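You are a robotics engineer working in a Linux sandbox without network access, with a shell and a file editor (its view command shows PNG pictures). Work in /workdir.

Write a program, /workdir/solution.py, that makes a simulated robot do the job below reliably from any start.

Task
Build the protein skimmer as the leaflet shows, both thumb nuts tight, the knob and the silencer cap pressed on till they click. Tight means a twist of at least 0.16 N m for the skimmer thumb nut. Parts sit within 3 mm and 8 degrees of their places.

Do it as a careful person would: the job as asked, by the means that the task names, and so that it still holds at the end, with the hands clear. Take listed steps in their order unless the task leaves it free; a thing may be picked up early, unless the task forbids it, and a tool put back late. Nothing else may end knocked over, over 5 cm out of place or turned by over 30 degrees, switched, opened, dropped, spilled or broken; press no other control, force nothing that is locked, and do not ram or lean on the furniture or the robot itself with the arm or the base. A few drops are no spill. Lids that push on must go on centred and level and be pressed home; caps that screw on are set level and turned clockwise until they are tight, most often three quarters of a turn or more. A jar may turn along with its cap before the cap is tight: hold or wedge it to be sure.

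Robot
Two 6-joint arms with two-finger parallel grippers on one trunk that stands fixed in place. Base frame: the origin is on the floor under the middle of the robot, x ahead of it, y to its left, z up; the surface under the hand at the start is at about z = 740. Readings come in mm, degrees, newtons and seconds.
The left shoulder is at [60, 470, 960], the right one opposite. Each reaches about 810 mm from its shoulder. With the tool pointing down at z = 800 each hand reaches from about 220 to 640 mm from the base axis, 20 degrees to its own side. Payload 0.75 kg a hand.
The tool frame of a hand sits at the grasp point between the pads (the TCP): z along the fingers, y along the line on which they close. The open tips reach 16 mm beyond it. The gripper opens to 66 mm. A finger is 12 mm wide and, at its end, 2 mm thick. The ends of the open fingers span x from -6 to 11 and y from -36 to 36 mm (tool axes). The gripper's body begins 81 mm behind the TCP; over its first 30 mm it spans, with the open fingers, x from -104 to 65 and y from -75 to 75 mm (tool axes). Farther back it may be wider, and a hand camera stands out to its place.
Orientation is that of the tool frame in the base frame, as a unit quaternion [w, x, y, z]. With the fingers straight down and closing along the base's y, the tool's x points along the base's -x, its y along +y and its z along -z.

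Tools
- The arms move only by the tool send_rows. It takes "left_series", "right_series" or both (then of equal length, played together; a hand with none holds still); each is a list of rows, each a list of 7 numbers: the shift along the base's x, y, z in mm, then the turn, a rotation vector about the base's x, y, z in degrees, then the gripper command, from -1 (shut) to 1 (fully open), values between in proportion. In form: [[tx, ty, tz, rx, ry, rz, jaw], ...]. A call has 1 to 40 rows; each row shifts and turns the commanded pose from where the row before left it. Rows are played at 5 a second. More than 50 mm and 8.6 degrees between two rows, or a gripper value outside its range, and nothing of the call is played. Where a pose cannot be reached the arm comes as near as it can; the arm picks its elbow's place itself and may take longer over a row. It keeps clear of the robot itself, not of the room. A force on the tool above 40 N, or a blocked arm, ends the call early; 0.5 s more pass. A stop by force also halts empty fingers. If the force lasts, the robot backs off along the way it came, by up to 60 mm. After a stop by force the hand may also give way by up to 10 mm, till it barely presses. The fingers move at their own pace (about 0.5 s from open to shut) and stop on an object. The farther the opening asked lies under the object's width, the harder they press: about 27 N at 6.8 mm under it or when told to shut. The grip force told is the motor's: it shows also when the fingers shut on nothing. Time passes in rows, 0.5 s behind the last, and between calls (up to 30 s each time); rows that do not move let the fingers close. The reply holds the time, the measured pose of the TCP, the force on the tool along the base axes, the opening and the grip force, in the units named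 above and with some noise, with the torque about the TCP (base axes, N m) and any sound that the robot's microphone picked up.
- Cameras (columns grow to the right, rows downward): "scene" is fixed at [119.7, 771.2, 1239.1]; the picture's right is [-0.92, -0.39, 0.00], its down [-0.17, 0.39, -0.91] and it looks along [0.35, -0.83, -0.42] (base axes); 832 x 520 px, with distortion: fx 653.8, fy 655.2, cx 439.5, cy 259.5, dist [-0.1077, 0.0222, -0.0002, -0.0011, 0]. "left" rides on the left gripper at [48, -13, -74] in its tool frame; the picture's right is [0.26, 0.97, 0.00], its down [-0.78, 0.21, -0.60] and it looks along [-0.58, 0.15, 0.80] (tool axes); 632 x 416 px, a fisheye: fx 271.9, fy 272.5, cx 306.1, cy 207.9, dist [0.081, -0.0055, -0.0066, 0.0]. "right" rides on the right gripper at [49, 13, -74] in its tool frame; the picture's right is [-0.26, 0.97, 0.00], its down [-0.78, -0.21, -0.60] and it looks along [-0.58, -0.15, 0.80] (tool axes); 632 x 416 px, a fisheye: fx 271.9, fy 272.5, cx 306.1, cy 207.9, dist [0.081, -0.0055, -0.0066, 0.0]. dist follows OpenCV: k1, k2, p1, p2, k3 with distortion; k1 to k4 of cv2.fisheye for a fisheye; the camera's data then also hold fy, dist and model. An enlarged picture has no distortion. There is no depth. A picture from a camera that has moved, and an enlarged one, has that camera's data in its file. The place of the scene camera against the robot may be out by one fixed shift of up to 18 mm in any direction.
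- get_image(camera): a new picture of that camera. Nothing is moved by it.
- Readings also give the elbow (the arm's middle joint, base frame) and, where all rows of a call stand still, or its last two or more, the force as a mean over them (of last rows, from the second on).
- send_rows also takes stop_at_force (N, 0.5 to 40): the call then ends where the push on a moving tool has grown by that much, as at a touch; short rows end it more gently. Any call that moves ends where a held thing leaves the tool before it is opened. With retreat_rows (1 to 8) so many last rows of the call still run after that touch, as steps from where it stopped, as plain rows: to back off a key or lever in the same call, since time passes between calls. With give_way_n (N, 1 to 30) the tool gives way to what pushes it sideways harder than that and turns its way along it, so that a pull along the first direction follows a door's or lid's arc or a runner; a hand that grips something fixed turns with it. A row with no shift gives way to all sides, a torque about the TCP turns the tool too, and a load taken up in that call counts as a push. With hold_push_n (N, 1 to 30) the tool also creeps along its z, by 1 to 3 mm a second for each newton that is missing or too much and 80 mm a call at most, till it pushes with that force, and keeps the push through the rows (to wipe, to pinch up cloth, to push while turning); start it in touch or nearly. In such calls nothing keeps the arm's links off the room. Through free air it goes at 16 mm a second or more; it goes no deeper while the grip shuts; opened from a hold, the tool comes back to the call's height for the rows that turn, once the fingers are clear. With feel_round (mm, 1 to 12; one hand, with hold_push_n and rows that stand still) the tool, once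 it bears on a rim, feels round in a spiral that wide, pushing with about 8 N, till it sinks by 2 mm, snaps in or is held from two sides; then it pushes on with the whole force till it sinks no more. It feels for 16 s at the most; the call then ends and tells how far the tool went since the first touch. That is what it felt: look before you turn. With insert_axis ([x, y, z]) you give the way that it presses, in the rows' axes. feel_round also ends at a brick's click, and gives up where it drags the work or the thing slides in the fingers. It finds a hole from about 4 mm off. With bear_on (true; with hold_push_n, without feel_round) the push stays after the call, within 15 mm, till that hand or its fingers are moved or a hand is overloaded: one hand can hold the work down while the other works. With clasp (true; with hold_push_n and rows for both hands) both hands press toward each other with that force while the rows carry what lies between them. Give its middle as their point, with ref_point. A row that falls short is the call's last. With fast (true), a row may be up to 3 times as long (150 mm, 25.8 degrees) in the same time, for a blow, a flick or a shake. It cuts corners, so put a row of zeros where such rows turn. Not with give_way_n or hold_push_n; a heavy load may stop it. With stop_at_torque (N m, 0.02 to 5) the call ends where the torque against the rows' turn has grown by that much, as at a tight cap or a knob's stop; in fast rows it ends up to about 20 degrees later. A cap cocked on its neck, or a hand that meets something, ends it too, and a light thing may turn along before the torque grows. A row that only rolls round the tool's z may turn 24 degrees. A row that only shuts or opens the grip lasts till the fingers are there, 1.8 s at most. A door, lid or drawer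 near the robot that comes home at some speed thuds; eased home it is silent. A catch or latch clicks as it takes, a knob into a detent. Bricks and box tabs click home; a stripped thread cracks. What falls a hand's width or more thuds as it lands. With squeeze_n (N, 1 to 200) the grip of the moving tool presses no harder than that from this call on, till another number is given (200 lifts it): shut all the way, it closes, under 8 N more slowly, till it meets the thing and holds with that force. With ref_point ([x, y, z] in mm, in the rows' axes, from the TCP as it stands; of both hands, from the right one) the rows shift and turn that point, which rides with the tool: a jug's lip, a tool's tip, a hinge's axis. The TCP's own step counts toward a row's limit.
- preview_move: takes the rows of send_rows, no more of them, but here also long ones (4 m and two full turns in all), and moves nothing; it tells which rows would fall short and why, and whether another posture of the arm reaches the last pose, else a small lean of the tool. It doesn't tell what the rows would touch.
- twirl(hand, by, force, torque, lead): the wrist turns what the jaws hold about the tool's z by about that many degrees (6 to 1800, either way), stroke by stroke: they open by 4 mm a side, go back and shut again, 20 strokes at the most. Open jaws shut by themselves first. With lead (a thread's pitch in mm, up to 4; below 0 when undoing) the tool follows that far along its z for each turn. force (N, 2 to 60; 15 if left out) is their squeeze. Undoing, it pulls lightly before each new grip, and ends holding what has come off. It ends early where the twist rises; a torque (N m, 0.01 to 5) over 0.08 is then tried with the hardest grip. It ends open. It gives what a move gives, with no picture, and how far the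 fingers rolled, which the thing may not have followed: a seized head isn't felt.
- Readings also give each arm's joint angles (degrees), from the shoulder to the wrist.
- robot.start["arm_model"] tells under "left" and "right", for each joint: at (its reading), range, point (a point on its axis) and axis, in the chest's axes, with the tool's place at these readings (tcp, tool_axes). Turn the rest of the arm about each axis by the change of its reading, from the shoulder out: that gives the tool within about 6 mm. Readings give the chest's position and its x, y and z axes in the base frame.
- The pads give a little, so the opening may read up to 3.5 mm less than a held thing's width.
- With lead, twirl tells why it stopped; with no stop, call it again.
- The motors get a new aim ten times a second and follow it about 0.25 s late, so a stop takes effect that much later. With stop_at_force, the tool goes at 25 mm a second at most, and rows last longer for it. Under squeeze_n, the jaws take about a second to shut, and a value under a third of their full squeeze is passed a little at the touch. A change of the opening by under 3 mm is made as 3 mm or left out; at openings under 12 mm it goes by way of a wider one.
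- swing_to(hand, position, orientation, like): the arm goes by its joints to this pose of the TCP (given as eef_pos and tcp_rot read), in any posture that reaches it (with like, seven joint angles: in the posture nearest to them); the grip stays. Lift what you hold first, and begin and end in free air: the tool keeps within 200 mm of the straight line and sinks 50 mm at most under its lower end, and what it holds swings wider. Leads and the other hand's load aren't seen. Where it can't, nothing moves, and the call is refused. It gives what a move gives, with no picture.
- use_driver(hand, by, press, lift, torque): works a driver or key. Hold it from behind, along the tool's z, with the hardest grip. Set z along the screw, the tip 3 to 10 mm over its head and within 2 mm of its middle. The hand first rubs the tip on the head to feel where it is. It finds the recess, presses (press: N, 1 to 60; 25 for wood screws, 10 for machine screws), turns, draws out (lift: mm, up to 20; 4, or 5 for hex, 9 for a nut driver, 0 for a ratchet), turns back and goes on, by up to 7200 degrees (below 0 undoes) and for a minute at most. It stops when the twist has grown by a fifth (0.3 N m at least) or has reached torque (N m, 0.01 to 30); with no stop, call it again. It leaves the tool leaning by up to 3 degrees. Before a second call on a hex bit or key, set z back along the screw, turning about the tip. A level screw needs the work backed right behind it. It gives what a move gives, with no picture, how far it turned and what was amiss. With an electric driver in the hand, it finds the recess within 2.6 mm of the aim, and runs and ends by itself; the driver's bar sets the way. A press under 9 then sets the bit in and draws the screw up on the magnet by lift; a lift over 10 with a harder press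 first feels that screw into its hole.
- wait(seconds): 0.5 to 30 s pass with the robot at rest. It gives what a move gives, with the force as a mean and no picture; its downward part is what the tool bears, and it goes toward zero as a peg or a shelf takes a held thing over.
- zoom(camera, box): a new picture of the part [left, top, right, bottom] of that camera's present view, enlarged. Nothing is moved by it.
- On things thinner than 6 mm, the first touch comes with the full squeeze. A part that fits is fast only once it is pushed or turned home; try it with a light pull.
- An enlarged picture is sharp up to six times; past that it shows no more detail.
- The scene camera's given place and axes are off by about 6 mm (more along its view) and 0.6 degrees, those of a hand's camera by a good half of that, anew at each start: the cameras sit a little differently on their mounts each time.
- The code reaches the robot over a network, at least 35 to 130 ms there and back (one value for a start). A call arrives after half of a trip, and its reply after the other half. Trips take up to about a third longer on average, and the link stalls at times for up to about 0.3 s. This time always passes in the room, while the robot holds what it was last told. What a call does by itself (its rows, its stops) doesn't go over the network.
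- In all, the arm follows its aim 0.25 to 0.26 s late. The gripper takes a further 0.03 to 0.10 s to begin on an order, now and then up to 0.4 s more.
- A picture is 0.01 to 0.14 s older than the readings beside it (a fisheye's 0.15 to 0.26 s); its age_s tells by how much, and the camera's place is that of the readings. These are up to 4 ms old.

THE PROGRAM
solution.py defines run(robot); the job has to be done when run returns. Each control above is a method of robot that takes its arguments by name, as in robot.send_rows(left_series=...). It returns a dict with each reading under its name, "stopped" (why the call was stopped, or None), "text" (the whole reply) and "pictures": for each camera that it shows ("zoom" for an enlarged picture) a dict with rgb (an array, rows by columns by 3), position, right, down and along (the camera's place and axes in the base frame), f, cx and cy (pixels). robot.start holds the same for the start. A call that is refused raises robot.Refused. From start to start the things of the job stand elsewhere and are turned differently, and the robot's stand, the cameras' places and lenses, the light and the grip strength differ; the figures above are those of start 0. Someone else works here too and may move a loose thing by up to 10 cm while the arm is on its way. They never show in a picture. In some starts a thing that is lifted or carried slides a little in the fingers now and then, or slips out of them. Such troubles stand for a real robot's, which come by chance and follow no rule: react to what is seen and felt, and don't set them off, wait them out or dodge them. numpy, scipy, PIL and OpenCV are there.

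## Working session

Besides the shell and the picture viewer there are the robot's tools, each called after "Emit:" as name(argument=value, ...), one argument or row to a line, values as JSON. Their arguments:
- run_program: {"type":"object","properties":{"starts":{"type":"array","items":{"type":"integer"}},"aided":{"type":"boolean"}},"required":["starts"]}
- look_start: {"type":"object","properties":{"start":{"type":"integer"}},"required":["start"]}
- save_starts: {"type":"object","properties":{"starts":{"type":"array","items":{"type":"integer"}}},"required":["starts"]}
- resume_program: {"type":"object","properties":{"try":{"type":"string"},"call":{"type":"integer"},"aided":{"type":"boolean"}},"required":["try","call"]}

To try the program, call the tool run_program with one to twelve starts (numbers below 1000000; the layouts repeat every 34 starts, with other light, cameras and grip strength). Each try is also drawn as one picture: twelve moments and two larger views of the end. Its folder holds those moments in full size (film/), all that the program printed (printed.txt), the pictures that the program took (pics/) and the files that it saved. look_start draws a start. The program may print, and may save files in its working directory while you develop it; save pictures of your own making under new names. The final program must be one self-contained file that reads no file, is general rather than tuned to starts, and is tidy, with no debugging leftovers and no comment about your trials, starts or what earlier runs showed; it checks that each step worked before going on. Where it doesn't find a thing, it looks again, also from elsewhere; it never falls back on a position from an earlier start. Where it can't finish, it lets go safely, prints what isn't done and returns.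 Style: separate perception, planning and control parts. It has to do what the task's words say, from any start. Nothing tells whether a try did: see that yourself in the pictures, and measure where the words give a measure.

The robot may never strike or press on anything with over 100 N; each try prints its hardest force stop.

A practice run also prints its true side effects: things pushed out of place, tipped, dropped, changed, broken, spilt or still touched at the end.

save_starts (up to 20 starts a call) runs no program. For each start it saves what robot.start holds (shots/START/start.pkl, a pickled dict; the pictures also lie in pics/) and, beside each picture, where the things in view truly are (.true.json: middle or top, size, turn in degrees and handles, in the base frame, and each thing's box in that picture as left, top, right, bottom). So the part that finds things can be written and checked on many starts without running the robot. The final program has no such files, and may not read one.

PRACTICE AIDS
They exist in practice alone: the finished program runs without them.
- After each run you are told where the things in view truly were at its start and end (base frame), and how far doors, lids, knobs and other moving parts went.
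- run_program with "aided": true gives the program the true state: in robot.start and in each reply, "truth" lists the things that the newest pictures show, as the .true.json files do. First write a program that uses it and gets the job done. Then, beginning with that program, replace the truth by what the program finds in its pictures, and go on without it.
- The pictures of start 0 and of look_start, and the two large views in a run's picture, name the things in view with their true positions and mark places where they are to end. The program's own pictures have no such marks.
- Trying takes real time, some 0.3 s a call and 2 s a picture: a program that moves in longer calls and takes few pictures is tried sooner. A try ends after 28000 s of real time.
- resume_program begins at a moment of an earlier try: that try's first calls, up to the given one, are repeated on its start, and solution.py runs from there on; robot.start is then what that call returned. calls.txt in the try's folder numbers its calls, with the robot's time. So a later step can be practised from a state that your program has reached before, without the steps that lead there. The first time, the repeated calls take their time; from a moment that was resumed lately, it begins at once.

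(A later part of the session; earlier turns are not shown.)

Emit:
run_program(
  starts=[69,70,38,73,76,77,78,79,85,86,87,48],
  aided=true,
)

```text
start 69: the program ran to its end; ended at 1741 s after 1230 calls; force stops 0; side effects: none; picture: runs/037_start69/film.png
truly, at the start (base frame, mm): skimmer base middle [538.0, 33.0, 812.0], turned 89.0 degrees; large seal middle [343.0, 234.0, 759.0], turned -98.0 degrees; skimmer pump middle [427.0, 19.0, 768.0], turned -123.0 degrees; bubble plate middle [466.0, 225.0, 746.0], turned 18.0 degrees; body tube middle [493.0, 356.0, 795.0], turned 18.0 degrees; cone plate middle [646.0, 242.0, 765.0], turned 177.0 degrees; outlet pipe middle [479.0, -130.0, 823.0], turned -84.0 degrees; air pipe middle [484.0, -180.0, 820.0], turned -84.0 degrees; air silencer middle [627.0, -241.0, 758.0], turned 152.0 degrees; silencer foam middle [365.0, -65.0, 756.0], turned -29.0 degrees; neck tube middle [315.0, -149.0, 772.0], turned -115.0 degrees; small seal middle [332.0, 154.0, 759.0], turned -98.0 degrees; collection cup middle [372.0, -363.0, 770.0], turned -115.0 degrees; cup lid middle [376.0, -235.0, 753.0], turned -63.0 degrees; skimmer thumb nut middle [427.0, 105.0, 748.0], turned -161.0 degrees; skimmer thumb nut middle [321.0, -40.0, 748.0], turned 97.0 degrees
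truly, at the end (base frame, mm): skimmer base middle [319.0, -3.0, 812.0], turned 89.0 degrees; large seal middle [329.0, -3.0, 754.0], turned -101.0 degrees; skimmer pump middle [328.0, -4.0, 780.0], turned -151.0 degrees; bubble plate middle [328.0, -4.0, 798.0], turned -16.0 degrees; body tube middle [328.0, -4.0, 812.0], turned 31.0 degrees; cone plate middle [316.0, -4.0, 892.0], turned 89.0 degrees; outlet pipe middle [284.0, 44.0, 827.0], turned -52.0 degrees; air pipe middle [282.0, -49.0, 825.0], turned -50.0 degrees; air silencer middle [283.0, -50.0, 903.0], turned -169.0 degrees; silencer foam middle [283.0, -50.0, 917.0], turned -15.0 degrees; neck tube middle [328.0, -5.0, 935.0], turned -122.0 degrees; small seal middle [328.0, -4.0, 920.0], turned -25.0 degrees; collection cup middle [328.0, -4.0, 952.0], turned -11.0 degrees; cup lid middle [328.0, -5.0, 989.0], turned 6.0 degrees; skimmer thumb nut middle [330.0, 62.0, 884.0], turned 113.0 degrees; skimmer thumb nut middle [327.0, -70.0, 884.0], turned -30.0 degrees
the first nut is not where it was; looking again
The skimmer is built.

start 70: the program ran to its end; ended at 1760 s after 1232 calls; force stops 0; side effects: none; picture: runs/037_start70/film.png
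truly, at the start (base frame, mm): skimmer base middle [423.0, 88.0, 812.0], turned 178.0 degrees; large seal middle [319.0, 308.0, 759.0], turned -77.0 degrees; skimmer pump middle [622.0, 27.0, 768.0], turned 52.0 degrees; bubble plate middle [466.0, 322.0, 746.0], turned 40.0 degrees; body tube middle [624.0, 325.0, 795.0], turned 111.0 degrees; cone plate middle [587.0, 172.0, 765.0], turned -86.0 degrees; outlet pipe middle [581.0, -107.0, 823.0], turned -91.0 degrees; air pipe middle [581.0, -157.0, 820.0], turned -91.0 degrees; air silencer middle [618.0, -306.0, 758.0], turned -5.0 degrees; silencer foam middle [440.0, -79.0, 756.0], turned -165.0 degrees; neck tube middle [489.0, -98.0, 772.0], turned 68.0 degrees; small seal middle [337.0, 229.0, 759.0], turned -77.0 degrees; collection cup middle [495.0, -332.0, 770.0], turned 146.0 degrees; cup lid middle [308.0, -137.0, 753.0], turned 81.0 degrees; skimmer thumb nut middle [542.0, -36.0, 748.0], turned -125.0 degrees; skimmer thumb nut middle [429.0, -214.0, 748.0], turned 154.0 degrees
truly, at the end (base frame, mm): skimmer base middle [319.0, -7.0, 812.0], turned -91.0 degrees; large seal middle [309.0, -7.0, 754.0], turned -47.0 degrees; skimmer pump middle [309.0, -8.0, 780.0], turned -88.0 degrees; bubble plate middle [309.0, -8.0, 798.0], turned -1.0 degrees; body tube middle [308.0, -7.0, 812.0], turned 60.0 degrees; cone plate middle [322.0, -7.0, 892.0], turned -91.0 degrees; outlet pipe middle [354.0, -54.0, 827.0], turned -62.0 degrees; air pipe middle [355.0, 38.0, 824.0], turned -68.0 degrees; air silencer middle [354.0, 38.0, 903.0], turned 39.0 degrees; neck tube middle [309.0, -7.0, 935.0], turned 88.0 degrees; small seal middle [309.0, -8.0, 920.0], turned -165.0 degrees; collection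 cup middle [309.0, -7.0, 952.0], turned -168.0 degrees; cup lid middle [309.0, -7.0, 989.0], turned 89.0 degrees; skimmer thumb nut middle [309.0, 59.0, 884.0], turned 149.0 degrees; skimmer thumb nut middle [308.0, -73.0, 884.0], turned 96.0 degrees; level knob middle [354.0, -54.0, 899.0], turned 160.0 degrees
the silencer cap is not where it was; looking again
The skimmer is built.

start 38: the program ran to its end; ended at 1780 s after 1225 calls; force stops 2, the hardest at 40 N; side effects: none; picture: runs/037_start38/film.png
truly, at the start (base frame, mm): skimmer base middle [593.0, 61.0, 812.0], turned 92.0 degrees; large seal middle [323.0, 344.0, 759.0], turned -97.0 degrees; skimmer pump middle [504.0, 401.0, 768.0], turned 90.0 degrees; bubble plate middle [416.0, 470.0, 746.0], turned -135.0 degrees; body tube middle [418.0, 144.0, 795.0], turned 92.0 degrees; cone plate middle [554.0, 273.0, 765.0], turned 15.0 degrees; outlet pipe middle [574.0, -106.0, 823.0], turned -116.0 degrees; air pipe middle [552.0, -150.0, 820.0], turned -116.0 degrees; air silencer middle [333.0, -314.0, 758.0], turned -175.0 degrees; silencer foam middle [402.0, 50.0, 756.0], turned 96.0 degrees; neck tube middle [337.0, -44.0, 772.0], turned 142.0 degrees; small seal middle [312.0, 265.0, 759.0], turned -97.0 degrees; collection cup middle [432.0, -242.0, 770.0], turned -98.0 degrees; cup lid middle [315.0, -237.0, 753.0], turned -51.0 degrees; skimmer thumb nut middle [398.0, 363.0, 748.0], turned 2.0 degrees; skimmer thumb nut middle [305.0, 189.0, 748.0], turned -110.0 degrees
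truly, at the end (base frame, mm): skimmer base middle [317.0, -1.0, 812.0], turned 89.0 degrees; large seal middle [327.0, -1.0, 754.0], turned -50.0 degrees; skimmer pump middle [327.0, -1.0, 780.0], turned 29.0 degrees; bubble plate middle [327.0, -1.0, 798.0], turned 163.0 degrees; body tube middle [327.0, 0.0, 812.0], turned 21.0 degrees; cone plate middle [314.0, 0.0, 892.0], turned 89.0 degrees; outlet pipe middle [281.0, 47.0, 827.0], turned -96.0 degrees; air pipe middle [280.0, -46.0, 825.0], turned -66.0 degrees; air silencer middle [281.0, -47.0, 903.0], turned -136.0 degrees; silencer foam middle [281.0, -47.0, 917.0], turned 102.0 degrees; neck tube middle [327.0, 0.0, 935.0], turned 144.0 degrees; small seal middle [327.0, 0.0, 920.0], turned -20.0 degrees; collection cup middle [327.0, -1.0, 952.0], turned -99.0 degrees; cup lid middle [327.0, -1.0, 989.0], turned -103.0 degrees; skimmer thumb nut middle [328.0, 65.0, 884.0], turned -7.0 degrees; skimmer thumb nut middle [325.0, -67.0, 884.0], turned -125.0 degrees
stopped in row 4 (left hand): the force on the tool passed its limit at 40 N (the readings are from after the stop); the commanded pose is now the measured one; looking again
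stopped in row 5 (left hand): the force on the tool passed its limit at 40 N (the readings are from after the stop); the commanded pose is now the measured one; looking again
The skimmer is built.

start 73: the program ran to its end; ended at 1782 s after 1256 calls; force stops 0; side effects: none; picture: runs/037_start73/film.png
truly, at the start (base frame, mm): skimmer base middle [538.0, 32.0, 812.0], turned -93.0 degrees; large seal middle [412.0, 278.0, 759.0], turned -89.0 degrees; skimmer pump middle [532.0, 178.0, 768.0], turned -118.0 degrees; bubble plate middle [481.0, 431.0, 746.0], turned -10.0 degrees; body tube middle [420.0, 112.0, 795.0], turned 75.0 degrees; cone plate middle [631.0, 346.0, 765.0], turned -10.0 degrees; outlet pipe middle [587.0, -134.0, 823.0], turned -100.0 degrees; air pipe middle [578.0, -184.0, 820.0], turned -100.0 degrees; air silencer middle [646.0, -326.0, 758.0], turned 107.0 degrees; silencer foam middle [474.0, -193.0, 756.0], turned -157.0 degrees; neck tube middle [468.0, -133.0, 772.0], turned 157.0 degrees; small seal middle [413.0, 198.0, 759.0], turned -89.0 degrees; collection cup middle [434.0, -381.0, 770.0], turned 142.0 degrees; cup lid middle [344.0, -136.0, 753.0], turned 168.0 degrees; skimmer thumb nut middle [340.0, 205.0, 748.0], turned -122.0 degrees; skimmer thumb nut middle [381.0, 20.0, 748.0], turned -65.0 degrees
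truly, at the end (base frame, mm): skimmer base middle [332.0, -3.0, 812.0], turned -92.0 degrees; large seal middle [322.0, -3.0, 754.0], turned -97.0 degrees; skimmer pump middle [322.0, -3.0, 780.0], turned 99.0 degrees; bubble plate middle [323.0, -3.0, 798.0], turned -66.0 degrees; body tube middle [322.0, -3.0, 812.0], turned 4.0 degrees; cone plate middle [336.0, -3.0, 892.0], turned -92.0 degrees; outlet pipe middle [367.0, -51.0, 827.0], turned -76.0 degrees; air pipe middle [370.0, 41.0, 824.0], turned -58.0 degrees; air silencer middle [370.0, 41.0, 903.0], turned 149.0 degrees; silencer foam middle [369.0, 41.0, 917.0], turned -175.0 degrees; neck tube middle [323.0, -3.0, 935.0], turned 176.0 degrees; small seal middle [322.0, -3.0, 920.0], turned -30.0 degrees; collection cup middle [323.0, -3.0, 952.0], turned 140.0 degrees; cup lid middle [323.0, -3.0, 989.0], turned -149.0 degrees; skimmer thumb nut middle [324.0, 63.0, 884.0], turned -106.0 degrees; skimmer thumb nut middle [320.0, -69.0, 884.0], turned 114.0 degrees
The skimmer is built.

start 76: the program ran to its end; ended at 1825 s after 1274 calls; force stops 0; side effects: none; picture: runs/037_start76/film.png
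truly, at the start (base frame, mm): skimmer base middle [505.0, 9.0, 812.0], turned 92.0 degrees; large seal middle [378.0, 337.0, 759.0], turned -84.0 degrees; skimmer pump middle [484.0, 206.0, 768.0], turned 29.0 degrees; bubble plate middle [571.0, 200.0, 746.0], turned -146.0 degrees; body tube middle [380.0, 68.0, 795.0], turned 175.0 degrees; cone plate middle [590.0, 340.0, 765.0], turned 97.0 degrees; outlet pipe middle [565.0, -172.0, 823.0], turned -89.0 degrees; air pipe middle [566.0, -222.0, 820.0], turned -89.0 degrees; air silencer middle [395.0, -118.0, 758.0], turned 36.0 degrees; silencer foam middle [385.0, -424.0, 756.0], turned -123.0 degrees; neck tube middle [592.0, -364.0, 772.0], turned 165.0 degrees; small seal middle [386.0, 258.0, 759.0], turned -84.0 degrees; collection cup middle [403.0, -209.0, 770.0], turned 159.0 degrees; cup lid middle [336.0, -44.0, 753.0], turned -5.0 degrees; skimmer thumb nut middle [624.0, 47.0, 748.0], turned -76.0 degrees; skimmer thumb nut middle [618.0, -51.0, 748.0], turned 118.0 degrees
truly, at the end (base frame, mm): skimmer base middle [324.0, -3.0, 812.0], turned 90.0 degrees; large seal middle [334.0, -3.0, 754.0], turned -49.0 degrees; skimmer pump middle [335.0, -3.0, 780.0], turned -5.0 degrees; bubble plate middle [335.0, -3.0, 798.0], turned 130.0 degrees; body tube middle [335.0, -2.0, 812.0], turned 156.0 degrees; cone plate middle [321.0, -3.0, 892.0], turned 90.0 degrees; outlet pipe middle [288.0, 43.0, 827.0], turned -53.0 degrees; air pipe middle [288.0, -50.0, 825.0], turned -68.0 degrees; air silencer middle [288.0, -50.0, 903.0], turned 121.0 degrees; silencer foam middle [288.0, -51.0, 917.0], turned -78.0 degrees; neck tube middle [334.0, -3.0, 935.0], turned -152.0 degrees; small seal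 middle [334.0, -2.0, 920.0], turned -32.0 degrees; collection cup middle [335.0, -3.0, 952.0], turned 149.0 degrees; cup lid middle [334.0, -3.0, 989.0], turned -40.0 degrees; skimmer thumb nut middle [334.0, 63.0, 884.0], turned -171.0 degrees; skimmer thumb nut middle [335.0, -69.0, 884.0], turned -178.0 degrees
The skimmer is built.

start 77: the program ran to its end; ended at 1806 s after 1231 calls; force stops 0; side effects: none; picture: runs/037_start77/film.png
truly, at the start (base frame, mm): skimmer base middle [477.0, -28.0, 812.0], turned -178.0 degrees; large seal middle [318.0, 155.0, 759.0], turned -90.0 degrees; skimmer pump middle [423.0, 82.0, 768.0], turned 164.0 degrees; bubble plate middle [292.0, 278.0, 746.0], turned -6.0 degrees; body tube middle [468.0, 395.0, 795.0], turned 25.0 degrees; cone plate middle [541.0, 205.0, 765.0], turned -78.0 degrees; outlet pipe middle [595.0, -200.0, 823.0], turned -87.0 degrees; air pipe middle [598.0, -250.0, 820.0], turned -87.0 degrees; air silencer middle [434.0, -267.0, 758.0], turned -112.0 degrees; silencer foam middle [500.0, -187.0, 756.0], turned -88.0 degrees; neck tube middle [451.0, -188.0, 772.0], turned -7.0 degrees; small seal middle [317.0, 75.0, 759.0], turned -90.0 degrees; collection cup middle [479.0, -379.0, 770.0], turned -67.0 degrees; cup lid middle [596.0, -431.0, 753.0], turned -158.0 degrees; skimmer thumb nut middle [427.0, 175.0, 748.0], turned -170.0 degrees; skimmer thumb nut middle [345.0, -135.0, 748.0], turned 19.0 degrees
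truly, at the end (base frame, mm): skimmer base middle [319.0, -72.0, 812.0], turned -90.0 degrees; large seal middle [308.0, -73.0, 754.0], turned -101.0 degrees; skimmer pump middle [308.0, -72.0, 780.0], turned 143.0 degrees; bubble plate middle [308.0, -72.0, 798.0], turned 74.0 degrees; body tube middle [308.0, -72.0, 812.0], turned -30.0 degrees; cone plate middle [322.0, -72.0, 892.0], turned -90.0 degrees; outlet pipe middle [355.0, -119.0, 827.0], turned -63.0 degrees; air pipe middle [355.0, -26.0, 825.0], turned -55.0 degrees; air silencer middle [355.0, -27.0, 903.0], turned -138.0 degrees; silencer foam middle [356.0, -27.0, 917.0], turned -8.0 degrees; neck tube middle [308.0, -73.0, 935.0], turned 30.0 degrees; small seal middle [308.0, -73.0, 920.0], turned -81.0 degrees; collection cup middle [308.0, -73.0, 952.0], turned -22.0 degrees; cup lid middle [308.0, -74.0, 989.0], turned -107.0 degrees; skimmer thumb nut middle [308.0, -6.0, 884.0], turned -150.0 degrees; skimmer thumb nut middle [309.0, -138.0, 884.0], turned -19.0 degrees
the pump is not where it was; looking again
stopped in row 2 (right hand): the held thing left the tool; the commanded pose is now the measured one; looking again
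The skimmer is built.

start 78: the program ran to its end; ended at 2097 s after 1420 calls; force stops 1, the hardest at 40 N; side effects: none; picture: runs/037_start78/film.png
truly, at the start (base frame, mm): skimmer base middle [484.0, -45.0, 812.0], turned -86.0 degrees; large seal middle [312.0, 216.0, 759.0], turned -81.0 degrees; skimmer pump middle [369.0, -95.0, 768.0], turned -62.0 degrees; bubble plate middle [467.0, 128.0, 746.0], turned -158.0 degrees; body tube middle [532.0, 301.0, 795.0], turned 147.0 degrees; cone plate middle [577.0, 160.0, 765.0], turned -87.0 degrees; outlet pipe middle [580.0, -247.0, 823.0], turned -90.0 degrees; air pipe middle [580.0, -297.0, 820.0], turned -90.0 degrees; air silencer middle [542.0, -184.0, 758.0], turned 29.0 degrees; silencer foam middle [296.0, -255.0, 756.0], turned -43.0 degrees; neck tube middle [409.0, -337.0, 772.0], turned 120.0 degrees; small seal middle [325.0, 137.0, 759.0], turned -81.0 degrees; collection cup middle [734.0, -395.0, 770.0], turned 99.0 degrees; cup lid middle [376.0, -482.0, 753.0], turned 147.0 degrees; skimmer thumb nut middle [638.0, -45.0, 748.0], turned 82.0 degrees; skimmer thumb nut middle [355.0, -197.0, 748.0], turned 144.0 degrees
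truly, at the end (base frame, mm): skimmer base middle [329.0, -18.0, 812.0], turned -91.0 degrees; large seal middle [318.0, -17.0, 754.0], turned -52.0 degrees; skimmer pump middle [319.0, -18.0, 780.0], turned -39.0 degrees; bubble plate middle [319.0, -18.0, 798.0], turned -166.0 degrees; body tube middle [319.0, -18.0, 812.0], turned 101.0 degrees; cone plate middle [333.0, -19.0, 892.0], turned -91.0 degrees; outlet pipe middle [364.0, -65.0, 827.0], turned -59.0 degrees; air pipe middle [365.0, 27.0, 824.0], turned -69.0 degrees; air silencer middle [365.0, 27.0, 903.0], turned 97.0 degrees; silencer foam middle [366.0, 27.0, 917.0], turned 58.0 degrees; neck tube middle [320.0, -19.0, 935.0], turned 142.0 degrees; small seal middle [319.0, -19.0, 920.0], turned -25.0 degrees; collection cup middle [319.0, -20.0, 952.0], turned 154.0 degrees; cup lid middle [319.0, -20.0, 989.0], turned -64.0 degrees; skimmer thumb nut middle [319.0, 48.0, 884.0], turned 97.0 degrees; skimmer thumb nut middle [318.0, -84.0, 884.0], turned 91.0 degrees
stopped in row 1 (right hand): the held thing left the tool; the commanded pose is now the measured one; looking again
stopped in row 1 (right hand): the held thing left the tool; the commanded pose is now the measured one; looking again
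stopped in row 2 (right hand): the held thing left the tool; the commanded pose is now the measured one; looking again
stopped in row 3 (right hand): the held thing left the tool; the commanded pose is now the measured one; looking again
The skimmer is built.

start 79: the program ran to its end; ended at 3048 s after 2198 calls; force stops 0; side effects: none; picture: runs/037_start79/film.png
truly, at the start (base frame, mm): skimmer base middle [402.0, -51.0, 812.0], turned 89.0 degrees; large seal middle [340.0, 182.0, 759.0], turned -91.0 degrees; skimmer pump middle [426.0, 163.0, 768.0], turned 7.0 degrees; bubble plate middle [582.0, 59.0, 746.0], turned 68.0 degrees; body tube middle [333.0, 357.0, 795.0], turned 63.0 degrees; cone plate middle [615.0, 275.0, 765.0], turned -26.0 degrees; outlet pipe middle [542.0, -196.0, 823.0], turned -89.0 degrees; air pipe middle [543.0, -246.0, 820.0], turned -89.0 degrees; air silencer middle [632.0, -262.0, 758.0], turned -33.0 degrees; silencer foam middle [712.0, -352.0, 756.0], turned 12.0 degrees; neck tube middle [412.0, -182.0, 772.0], turned -68.0 degrees; small seal middle [338.0, 102.0, 759.0], turned -91.0 degrees; collection cup middle [480.0, -395.0, 770.0], turned 13.0 degrees; cup lid middle [544.0, -76.0, 753.0], turned -122.0 degrees; skimmer thumb nut middle [468.0, 104.0, 748.0], turned -131.0 degrees; skimmer thumb nut middle [657.0, -96.0, 748.0], turned -65.0 degrees
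truly, at the end (base frame, mm): skimmer base middle [319.0, -37.0, 812.0], turned -91.0 degrees; large seal middle [309.0, -36.0, 754.0], turned -102.0 degrees; skimmer pump middle [309.0, -36.0, 780.0], turned -36.0 degrees; bubble plate middle [309.0, -37.0, 798.0], turned 76.0 degrees; body tube middle [310.0, -37.0, 812.0], turned 23.0 degrees; cone plate middle [322.0, -38.0, 892.0], turned -91.0 degrees; outlet pipe middle [355.0, -84.0, 827.0], turned -63.0 degrees; air pipe middle [355.0, 9.0, 825.0], turned -70.0 degrees; air silencer middle [356.0, 10.0, 903.0], turned 14.0 degrees; neck tube middle [350.0, -57.0, 890.0], turned -62.0 degrees; small seal middle [326.0, -73.0, 893.0], turned -61.0 degrees; collection cup middle [480.0, -395.0, 770.0], turned 13.0 degrees; cup lid middle [544.0, -76.0, 753.0], turned -122.0 degrees; skimmer thumb nut middle [310.0, 30.0, 884.0], turned -124.0 degrees; skimmer thumb nut middle [308.0, -102.0, 884.0], turned 60.0 degrees; level knob middle [355.0, -86.0, 899.0], turned 25.0 degrees
the pump is not where it was; looking again
the small seal is not seen where it should be; looking again
the small seal is not seen where it should be; looking again
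not found: small seal; looking again
not found: small seal; looking again
not found: small seal; looking again
not found: small seal; looking again
not found: small seal; looking again
not found: small seal; looking again
not found: small seal; looking again
not found: small seal; looking again
not found: small seal; looking again
Giving up: the small seal could not be put in its place
Not done: small seal, collection cup, cup lid

start 85: the program ran to its end; ended at 1852 s after 1320 calls; force stops 0; side effects: none; picture: runs/037_start85/film.png
truly, at the start (base frame, mm): skimmer base middle [460.0, -67.0, 812.0], turned -95.0 degrees; large seal middle [311.0, 140.0, 759.0], turned -82.0 degrees; skimmer pump middle [636.0, -56.0, 768.0], turned -174.0 degrees; bubble plate middle [431.0, 166.0, 746.0], turned 35.0 degrees; body tube middle [376.0, 324.0, 795.0], turned -38.0 degrees; cone plate middle [564.0, 168.0, 765.0], turned -95.0 degrees; outlet pipe middle [487.0, -225.0, 823.0], turned -67.0 degrees; air pipe middle [507.0, -271.0, 820.0], turned -67.0 degrees; air silencer middle [552.0, -352.0, 766.0], turned 29.0 degrees; silencer foam middle [554.0, -431.0, 756.0], turned 84.0 degrees; neck tube middle [412.0, -493.0, 772.0], turned 45.0 degrees; small seal middle [322.0, 61.0, 759.0], turned -82.0 degrees; collection cup middle [389.0, -298.0, 770.0], turned 86.0 degrees; cup lid middle [482.0, -441.0, 753.0], turned 172.0 degrees; skimmer thumb nut middle [574.0, -135.0, 748.0], turned 94.0 degrees; skimmer thumb nut middle [325.0, -101.0, 748.0], turned -109.0 degrees
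truly, at the end (base frame, mm): skimmer base middle [324.0, -81.0, 812.0], turned -89.0 degrees; large seal middle [314.0, -82.0, 754.0], turned -105.0 degrees; skimmer pump middle [313.0, -82.0, 780.0], turned -29.0 degrees; bubble plate middle [313.0, -82.0, 798.0], turned 15.0 degrees; body tube middle [314.0, -81.0, 812.0], turned -56.0 degrees; cone plate middle [327.0, -81.0, 892.0], turned -89.0 degrees; outlet pipe middle [360.0, -126.0, 827.0], turned -50.0 degrees; air pipe middle [359.0, -34.0, 825.0], turned -35.0 degrees; air silencer middle [358.0, -33.0, 903.0], turned 90.0 degrees; silencer foam middle [359.0, -32.0, 917.0], turned -150.0 degrees; neck tube middle [314.0, -81.0, 935.0], turned 107.0 degrees; small seal middle [314.0, -82.0, 920.0], turned -14.0 degrees; collection cup middle [313.0, -82.0, 952.0], turned 116.0 degrees; cup lid middle [313.0, -82.0, 989.0], turned -137.0 degrees; skimmer thumb nut middle [315.0, -148.0, 884.0], turned -24.0 degrees; skimmer thumb nut middle [313.0, -16.0, 884.0], turned -4.0 degrees
The skimmer is built.

start 86: the program ran to its end; ended at 2009 s after 1325 calls; force stops 0; side effects: none; picture: runs/037_start86/film.png
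truly, at the start (base frame, mm): skimmer base middle [492.0, 43.0, 812.0], turned -89.0 degrees; large seal middle [325.0, 259.0, 759.0], turned -80.0 degrees; skimmer pump middle [323.0, 95.0, 768.0], turned 48.0 degrees; bubble plate middle [428.0, 207.0, 746.0], turned 159.0 degrees; body tube middle [355.0, 455.0, 795.0], turned 165.0 degrees; cone plate middle [570.0, 284.0, 765.0], turned -80.0 degrees; outlet pipe middle [603.0, -158.0, 823.0], turned -88.0 degrees; air pipe middle [606.0, -208.0, 820.0], turned -88.0 degrees; air silencer middle [565.0, -359.0, 758.0], turned -67.0 degrees; silencer foam middle [376.0, -221.0, 756.0], turned 113.0 degrees; neck tube middle [493.0, -268.0, 772.0], turned -72.0 degrees; small seal middle [339.0, 180.0, 759.0], turned -80.0 degrees; collection cup middle [448.0, -170.0, 770.0], turned -126.0 degrees; cup lid middle [313.0, -319.0, 753.0], turned -179.0 degrees; skimmer thumb nut middle [341.0, -80.0, 748.0], turned -81.0 degrees; skimmer thumb nut middle [296.0, -226.0, 748.0], turned -99.0 degrees
truly, at the end (base frame, mm): skimmer base middle [326.0, 6.0, 812.0], turned -90.0 degrees; large seal middle [315.0, 6.0, 754.0], turned -48.0 degrees; skimmer pump middle [317.0, 7.0, 780.0], turned 26.0 degrees; bubble plate middle [317.0, 6.0, 798.0], turned 134.0 degrees; body tube middle [317.0, 6.0, 812.0], turned 74.0 degrees; cone plate middle [330.0, 5.0, 892.0], turned -90.0 degrees; outlet pipe middle [362.0, -41.0, 827.0], turned -61.0 degrees; air pipe middle [363.0, 51.0, 825.0], turned -69.0 degrees; air silencer middle [363.0, 49.0, 903.0], turned -21.0 degrees; silencer foam middle [363.0, 49.0, 917.0], turned 90.0 degrees; neck tube middle [317.0, 4.0, 935.0], turned -38.0 degrees; small seal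 middle [317.0, 4.0, 920.0], turned -14.0 degrees; collection cup middle [317.0, 4.0, 952.0], turned -106.0 degrees; cup lid middle [317.0, 4.0, 989.0], turned 136.0 degrees; skimmer thumb nut middle [316.0, -60.0, 884.0], turned -166.0 degrees; skimmer thumb nut middle [317.0, 72.0, 884.0], turned -140.0 degrees
the pump is not where it was; looking again
stopped in row 4 (left hand): the held thing left the tool; the commanded pose is now the measured one; looking again
The skimmer is built.

start 87: the program ran to its end; ended at 1659 s after 1166 calls; force stops 0; side effects: none; picture: runs/037_start87/film.png
truly, at the start (base frame, mm): skimmer base middle [449.0, 26.0, 812.0], turned -91.0 degrees; large seal middle [331.0, 295.0, 759.0], turned -83.0 degrees; skimmer pump middle [372.0, 454.0, 768.0], turned 19.0 degrees; bubble plate middle [446.0, 164.0, 746.0], turned 17.0 degrees; body tube middle [474.0, 351.0, 795.0], turned 74.0 degrees; cone plate middle [625.0, 252.0, 765.0], turned 145.0 degrees; outlet pipe middle [614.0, -146.0, 823.0], turned -84.0 degrees; air pipe middle [619.0, -196.0, 820.0], turned -84.0 degrees; air silencer middle [379.0, -340.0, 758.0], turned -97.0 degrees; silencer foam middle [609.0, 20.0, 756.0], turned -167.0 degrees; neck tube middle [501.0, -332.0, 772.0], turned 104.0 degrees; small seal middle [340.0, 216.0, 759.0], turned -83.0 degrees; collection cup middle [566.0, -54.0, 770.0], turned 92.0 degrees; cup lid middle [397.0, -130.0, 753.0], turned -37.0 degrees; skimmer thumb nut middle [300.0, 0.0, 748.0], turned -98.0 degrees; skimmer thumb nut middle [294.0, -189.0, 748.0], turned 114.0 degrees
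truly, at the end (base frame, mm): skimmer base middle [331.0, -6.0, 812.0], turned -92.0 degrees; large seal middle [321.0, -5.0, 754.0], turned -52.0 degrees; skimmer pump middle [321.0, -6.0, 780.0], turned 26.0 degrees; bubble plate middle [321.0, -7.0, 798.0], turned -6.0 degrees; body tube middle [321.0, -6.0, 812.0], turned -18.0 degrees; cone plate middle [335.0, -6.0, 892.0], turned -92.0 degrees; outlet pipe middle [366.0, -54.0, 827.0], turned -55.0 degrees; air pipe middle [370.0, 38.0, 825.0], turned -59.0 degrees; air silencer middle [370.0, 38.0, 903.0], turned 9.0 degrees; neck tube middle [322.0, -6.0, 935.0], turned 148.0 degrees; small seal middle [321.0, -7.0, 920.0], turned -180.0 degrees; collection cup middle [322.0, -7.0, 952.0], turned 110.0 degrees; cup lid middle [322.0, -7.0, 989.0], turned 31.0 degrees; skimmer thumb nut middle [324.0, 60.0, 884.0], turned -100.0 degrees; skimmer thumb nut middle [319.0, -71.0, 884.0], turned 66.0 degrees; level knob middle [366.0, -54.0, 899.0], turned -139.0 degrees
The skimmer is built.

start 48: the program ran to its end; ended at 1763 s after 1213 calls; force stops 0; side effects: none; picture: runs/037_start48/film.png
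truly, at the start (base frame, mm): skimmer base middle [450.0, 48.0, 812.0], turned 93.0 degrees; large seal middle [317.0, 287.0, 759.0], turned -79.0 degrees; skimmer pump middle [586.0, -63.0, 768.0], turned -138.0 degrees; bubble plate middle [438.0, 210.0, 746.0], turned 34.0 degrees; body tube middle [440.0, 348.0, 795.0], turned -101.0 degrees; cone plate middle [592.0, 221.0, 765.0], turned -84.0 degrees; outlet pipe middle [568.0, -151.0, 823.0], turned -85.0 degrees; air pipe middle [572.0, -201.0, 820.0], turned -85.0 degrees; air silencer middle [654.0, -233.0, 758.0], turned 118.0 degrees; silencer foam middle [309.0, 138.0, 756.0], turned 102.0 degrees; neck tube middle [449.0, -114.0, 772.0], turned 103.0 degrees; small seal middle [332.0, 208.0, 759.0], turned -79.0 degrees; collection cup middle [367.0, -422.0, 770.0], turned 92.0 degrees; cup lid middle [428.0, -206.0, 753.0], turned -74.0 degrees; skimmer thumb nut middle [595.0, 87.0, 748.0], turned 58.0 degrees; skimmer thumb nut middle [328.0, -208.0, 748.0], turned 173.0 degrees
truly, at the end (base frame, mm): skimmer base middle [349.0, -2.0, 812.0], turned -62.0 degrees; large seal middle [339.0, -6.0, 754.0], turned -72.0 degrees; skimmer pump middle [340.0, -6.0, 780.0], turned -100.0 degrees; bubble plate middle [340.0, -6.0, 798.0], turned 36.0 degrees; body tube middle [340.0, -7.0, 812.0], turned -144.0 degrees; cone plate middle [352.0, 0.0, 892.0], turned -62.0 degrees; outlet pipe middle [402.0, -26.0, 827.0], turned -56.0 degrees; air pipe middle [359.0, 56.0, 825.0], turned -44.0 degrees; air silencer middle [359.0, 57.0, 903.0], turned 160.0 degrees; silencer foam middle [358.0, 56.0, 917.0], turned 164.0 degrees; neck tube middle [340.0, -6.0, 935.0], turned 71.0 degrees; small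 seal middle [340.0, -7.0, 920.0], turned -138.0 degrees; collection cup middle [341.0, -7.0, 952.0], turned -156.0 degrees; cup lid middle [341.0, -7.0, 989.0], turned -87.0 degrees; skimmer thumb nut middle [309.0, 52.0, 884.0], turned -68.0 degrees; skimmer thumb nut middle [371.0, -65.0, 884.0], turned 147.0 degrees
the cone plate is not where it was; looking again
The skimmer is built.
```

```bash
cd /workdir; for r in runs/037*; do awk -v r=$(basename $r) '/pick small seal|straighten small/{p=1; printf "\n%s %s %s ", r,$3,$8; next} /BAD/{printf "BAD "} p&&/aligned/{printf "."} p&&/measured/{s=$0; sub(/.*measured \[ */,"",s); sub(/\].*/,"",s); split(s,a," +"); if (a[3]<55) printf "(%.1f/%.1f)", sqrt(a[1]^2+a[2]^2),a[3]} p&&/FITTED/{s=$0; sub(/.*\[ */,"",s); split(s,a,"[] ]+"); printf " => %.1f/%.1f/%s", sqrt(a[1]^2+a[2]^2),a[3],a[5]; p=0} /PUSHED small/{printf " P%s",$NF} p&&/TROUBLE/{printf " TROUBLE"; p=0}' $r/dbg.txt; done | grep -v '^$'; grep -h INSPECT runs/037*/dbg.txt | head -2 | cut -c1-500
```

```text
037_start38 pick 0 .(0.4/48.4) => 0.4/48.5/1.4 P1.5
037_start48 pick 7 .(1.7/48.6).(0.8/48.9) => 0.9/48.9/1.7 P0.4
037_start69 pick 0 .(1.4/49.4).(1.2/49.3).(0.5/49.1) => 0.7/48.6/0.4 P1.7 P0.4
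037_start70 pick 0 .(0.4/47.9) => 0.2/48.0/1.2 P0.0
037_start73 pick 0 .(0.8/48.4).(0.6/48.0) => 0.5/48.2/0.4 P0.0
037_start76 pick 0 .(0.2/48.9) => 0.2/48.8/0.2 P0.5
037_start77 pick 7 BAD  => 2.1/46.3/19.3
037_start77 straighten  (3.6/49.1)..(1.9/48.6).(1.7/48.7).(1.5/48.9).(1.5/48.9).(1.3/48.6).(1.2/48.5) TROUBLE P0.9
037_start78 pick 0 BAD  => 0.1/44.4/22.3
037_start78 straighten  (6.8/47.5). TROUBLE
037_start78 straighten  (8.6/49.4) TROUBLE
037_start78 straighten  (7.1/48.5). TROUBLE
037_start78 straighten  (4.9/47.2)..(1.5/49.5).(1.5/48.8).. TROUBLE P0.9
037_start79 pick 7 BAD  => 0.7/44.5/23.3
037_start79 straighten  (4.5/46.2).. TROUBLE
037_start85 pick 21 BAD  => 0.1/45.0/18.3
037_start85 straighten  (1.2/51.2).(0.6/49.1) => 0.6/48.6/0.1 P0.2
037_start86 pick 0 BAD  => 2.1/47.4/7.5
037_start86 straighten  (0.9/49.4).(0.4/48.0) => 0.4/48.0/0.6 P-0.2
037_start87 pick 0 .(0.5/48.7) => 0.4/48.4/1.1 P0.1
1219 1770| INSPECT large seal 0.2/0.1/0 pump 0.6/0.3/1 bubble plate 0.6/0.4/1 body tube 0.7/-0.2/0 cone plate 1.0/0.5/0 first nut 0.1/0.5/0 second nut 0.4/0.6/0 air pipe 0.3/0.5/1 outlet pipe 0.4/0.1/1 silencer 0.5/-0.1/0 knob 0.7/0.5/2 foam 0.6/0.2/1 silencer cap 0.1/0.1/0 neck tube 0.5/0.4/0 small seal 1.7/0.8/2 collection cup 0.8/0.5/1 cup lid 0.3/0.1/0
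1207 1752| INSPECT large seal 0.7/0.3/0 pump 1.7/-0.0/1 bubble plate 0.5/0.6/1 body tube 0.5/-0.0/0 cone plate 0.8/0.3/0 first nut 0.2/0.2/1 second nut 0.0/0.4/0 air pipe 0.2/0.3/0 outlet pipe 0.6/0.4/0 silencer 0.3/-0.1/0 knob 0.5/0.6/1 foam 0.9/0.2/0 silencer cap 0.2/0.2/0 neck tube 0.8/0.5/1 small seal 1.3/0.0/0 collection cup 0.7/0.4/1 cup lid 0.1/0.1/0
```

```bash
cd /workdir && awk '/CHECKPOINT 14/{p=1} p' runs/037_start79/dbg.txt | grep -v 'guess' | cut -c1-130 | head -90 | grep -v 'fit .* cone'
```

```text
1000 1508| CHECKPOINT 14 small seal
1000 1508| pick small seal left lean 7 cost 4.4
1004 1518|    fit left small seal q0.80 n450 [-0.7  0.3  0.1 -0.1 -0.1 -0.3]
1009 1523|   at [-0.61 -0.21  0.09  0.12 -0.07 -0.19]
1010 1524|   width 4.5
1011 1526| BAD small seal
1013 1527|    fit left small seal q0.83 n450 [ 1.2 -0.1  0.4 -0.2  0.3  0.3]
1017 1535|    fit right neck tube q0.62 n450 [ 0.1  1.3  0.   1.5 -0.3 -0.2]
1017 1535|    fit right small seal q0.78 n450 [-0.2  0.1  0.1  0.1  0.2 -0. ]
1018 1535|    fit left neck tube q0.59 n450 [ 0.   0.2 -0.4 -0.7  0.2  0.6]
1018 1535|    fit left small seal q0.78 n450 [ 0.1 -0.1  0.   0.  -0.   0. ]
1018 1535|   measured [-0.19 -1.09 65.82] tilt 0.8 F [  8.7 -16.3   3.4]
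1027 1546|    fit right neck tube q0.60 n337 [ 0.3  0.5 -0.3  0.1 -0.  -0.2]
1027 1546|    fit right small seal q0.52 n450 [ 1.   0.4 -3.3 -5.5 22.7  0. ]
1028 1546|    fit left neck tube q0.58 n399 [-0.2 -0.1 -0.3 -0.1  0.   0.1]
1028 1546|    fit left small seal q0.28 n450 [ 0.3  1.1 -0.7 -0.1 -0.1  0. ]
1028 1546| FITTED small seal [ 0.55 -0.49 44.53] tilt 23.3 False
1028 1546| straighten small seal right
1034 1559|    fit right small seal q0.39 n450 [ 1.6  2.   0.5 -1.   0.9  1.3]
1038 1563|   at [-0.78  0.11  0.34 -0.1   0.35  0.2 ]
1039 1564|   width 4.2
1040 1566|   levelled [-1.9   4.13 52.43] [ 6.  10.9  2.8]
1042 1568|    fit left neck tube q0.39 n279 [-1.1  0.1  0.6  0.2 -0.1 -0. ]
1042 1568|    fit left small seal q0.75 n355 [ -2.   -5.3  -6.7 -13.6  20.6 -11.7]
1043 1568|    fit right neck tube q0.39 n375 [-0.5  0.  -0.7  0.1 -0.2  0.1]
1043 1568|    fit right small seal q0.70 n434 [-0.7  1.7  1.   0.1  0.3  0.3]
1043 1568|   measured [-3.59  2.63 46.16] tilt 24.8 F [ 6.4 11.4  1.3]
1047 1573|   aligned [0. 0.] [ 0.12  0.44 52.17]
1048 1575|   landed [ 1.01  0.88 52.44] [-0.5  0.   5.5]
1049 1576|   pushed 1 [ 0.41  0.6  52.26] [-2.6 -5.2  0.5]
1050 1577|   pushed 3 [ 0.33  0.81 52.31] [-1.8 -0.7  6.7]
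1052 1579|   aligned [-0.51 -0.44] [-0.67 -0.7  54.08]
1053 1580|   landed [-0.19  1.22 52.29] [-3.4 -2.   6.1]
1054 1582|   pushed 1 [-0.46  1.45 52.07] [-4.7 -7.   0.2]
1055 1583|   pushed 3 [-0.59  1.11 52.06] [1.7 7.9 4.5]
1057 1584|    fit left neck tube q0.37 n278 [-0.1  0.4  0.   2.6 -0.4  0. ]
1057 1584|    fit left small seal q0.13 n411 [ 1.1  0.8 -1.9 -3.3  0.9 -3.4]
1058 1584|    fit right neck tube q0.53 n450 [ 0.4 -0.1 -1.  -1.9 -1.3  1.6]
1058 1584|    fit right small seal q0.22 n450 [ 0.7 -1.5 -1.4  8.5  1.4  8.2]
1058 1584| TROUBLE the small seal is not seen where it should be
1066 1594|    fit right small seal q0.60 n450 [ -6.8  -2.5  -3.1  -4.3  20.5 -20.7]
1070 1601|    fit left neck tube q0.33 n450 [ 0.7 -0.6 -0.8 -0.9  0.  -0.6]
1070 1601|    fit left small seal q0.63 n450 [ 0.   0.4 -0.3 -0.1 -0.1 -0.1]
1071 1601|    fit right neck tube q0.28 n450 [ 0.3 -0.4  0.3  0.1  0.2  0.1]
1071 1601|    fit right small seal q0.64 n450 [-0.3  0.3  0.1  0.  -0.1  0.2]
1071 1601|   measured [-1.32  0.09 62.98] tilt 0.7 F [ 2.7  8.9 -2.9]
1074 1606|   aligned [0. 0.] [ 0.55 -0.37 52.18]
1075 1607|   landed [ 0.25 -0.57 49.88] [1.  1.1 4.5]
1076 1608|   pushed 1 [-0.3  -0.37 45.83] [0.8 0.1 3.1]
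1077 1610|   pushed 3 [-2.96 -2.63 36.72] [0.5 1.3 4. ]
1079 1611|    fit left neck tube q0.38 n450 [-0.7 -0.1  0.4  1.3  0.2  0. ]
1079 1611|    fit left small seal q0.14 n450 [ 0.3 -1.2  1.  -0.4 -0.7  0.1]
1080 1611|    fit right neck tube q0.34 n450 [ 0.4 -0.4  0.3  0.1  0.2  0. ]
1080 1611|    fit right small seal q0.19 n450 [ 0.4  1.8 -0.9 -0.6 -1.7  6.6]
1080 1611|   in fit: the small seal is not seen where it should be
1084 1616|    fit left neck tube q0.27 n323 [-0.3 -0.5 -0.1 -0.1  0.  -0. ]
1084 1616|    fit left small seal q0.07 n450 [ -0.7   0.5  -8.9 -17.5  11.3  -0.4]
1085 1616|    fit right neck tube q0.25 n379 [ 0.1  0.  -0.2 -0.  -0.1 -0. ]
1085 1616|    fit right small seal q0.04 n450 [  1.9  -0.8  -0.2 -11.8  16.9  -0. ]
1085 1616| TROUBLE the small seal is not seen where it should be
1096 1635|    fit right neck tube q0.22 n200 [ 0.1  0.2 -0.1 -0.  -0.2 -0. ]
1101 1642|    fit left neck tube q0.29 n186 [ 0.5  0.1 -0.1 -0.1  0.1 -0. ]
1102 1642|   at seat small seal 0.29 [ 4.04 15.45 13.19]
1208 1783| TROUBLE not found: small seal
1219 1798|    fit right neck tube q0.19 n287 [ 0.  -0.5  0.4  0.   0.1  0.1]
1224 1805|    fit left neck tube q0.24 n281 [-0.5 -0.7 -0.3 -0.1 -0.4 -0.1]
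1225 1805|   at seat small seal 0.24 [ 4.88 24.97 17.59]
1331 1947| TROUBLE not found: small seal
```

```bash
cd /workdir; grep -B12 -A3 'TEXT.*force on the tool' runs/037_start38/dbg.txt | grep -v '   fit' | cut -c1-130; echo; grep -B6 -A1 'TEXT.*force on the tool' runs/037_start78/dbg.txt | grep -v '   fit'| cut -c1-130; echo; grep -B6 -A8 'TEXT.*held thing' runs/037_start86/dbg.txt | cut -c1-130
```

```text
108 165| pick neck tube right lean 0 cost 0.0
117 175|   at [ 0.16 -0.45 -0.41 -0.26  0.12  0.06]
118 176|   width 26.9
130 191| pick base left lean 39 cost 3.1
139 205|   at [ 0.62 -0.15  0.44  0.04 -0.08 -0.27]
140 206|   width 49.8
142 209|    TEXT send_rows stopped in row 4 (left hand): the force on the tool passed its limit at 40 N (the readings are from aft
143 210| TROUBLE stopped in row 4 (left hand): the force on the tool passed its limit at 40 N (the readings are from after the sto
148 216|    TEXT send_rows stopped in row 5 (left hand): the force on the tool passed its limit at 40 N (the readings are from aft
149 217| TROUBLE stopped in row 5 (left hand): the force on the tool passed its limit at 40 N (the readings are from after the sto
161 235| CHECKPOINT 0 large seal

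1370 2030|   sink 0.0 [-0.02  0.88  3.54] [ 7.  13.7  4.4]
1371 2031|   sink 5.0 [-0.52 -0.34  3.54] [4.  6.4 6.5]
1372 2032|   sink 10.0 [0.16 0.39 3.24] [-5.  -8.4  8.3]
1373 2034|   sink 15.0 [0.37 0.54 2.98] [-3.5 -8.1 13. ]
1374 2035|   sink 20.0 [-0.74 -0.84  3.15] [-0.6 -0.3 15.8]
1375 2036|   sink 25.0 [0.26 0.41 2.68] [-3.8 -4.7 22.6]
1376 2038|    TEXT send_rows stopped in row 3 (right hand): the force on the tool passed its limit at 40 N (the readings are from 
1377 2038|   in push: stopped in row 3 (right hand): the force on the tool passed its limit at 40 N (the readings are from after t

206 294|    fit left large seal q0.72 n450 [ 0.1 -0.1 -0.1 -0.   0.   0. ]
210 300|   sink 0.0 [ 1.1  -0.13  9.36] [-1.   3.2  7.6]
211 301|   sink 5.0 [ 1.   -0.09  9.2 ] [0.1 2.3 8.2]
212 302|   sink 10.0 [1.11 0.21 8.9 ] [-0.6  2.8 12.4]
213 303|   sink 15.0 [1.23 0.68 8.39] [-0.3  5.4 17.7]
214 305|   sink 20.0 [1.37 2.11 1.43] [ 1.2  1.3 18. ]
216 308|    TEXT send_rows stopped in row 4 (left hand): the held thing left the tool; the commanded pose is now the measured one
217 308| TROUBLE stopped in row 4 (left hand): the held thing left the tool; the commanded pose is now the measured one
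225 321|    fit right base q0.70 n450 [-1.   0.7 -0.4 -0.   0.1  0.3]
229 328|    fit right base q0.59 n450 [ 0.1  0.6 -0.2 -0.   0.   0.1]
234 339|    fit left base q0.60 n450 [ 0.1  0.4  0.3 -0.   0.1  0. ]
235 339|   at seat large seal 0.70 [0.49 4.01 7.9 ]
235 339| push large seal left lean 0
240 359|    fit right base q0.55 n450 [-0.5  0.2  0.2  0.   0.  -0. ]
241 359|    fit right large seal q0.71 n450 [ 0.4  0.  -0.  -0.  -0.1 -0. ]
```

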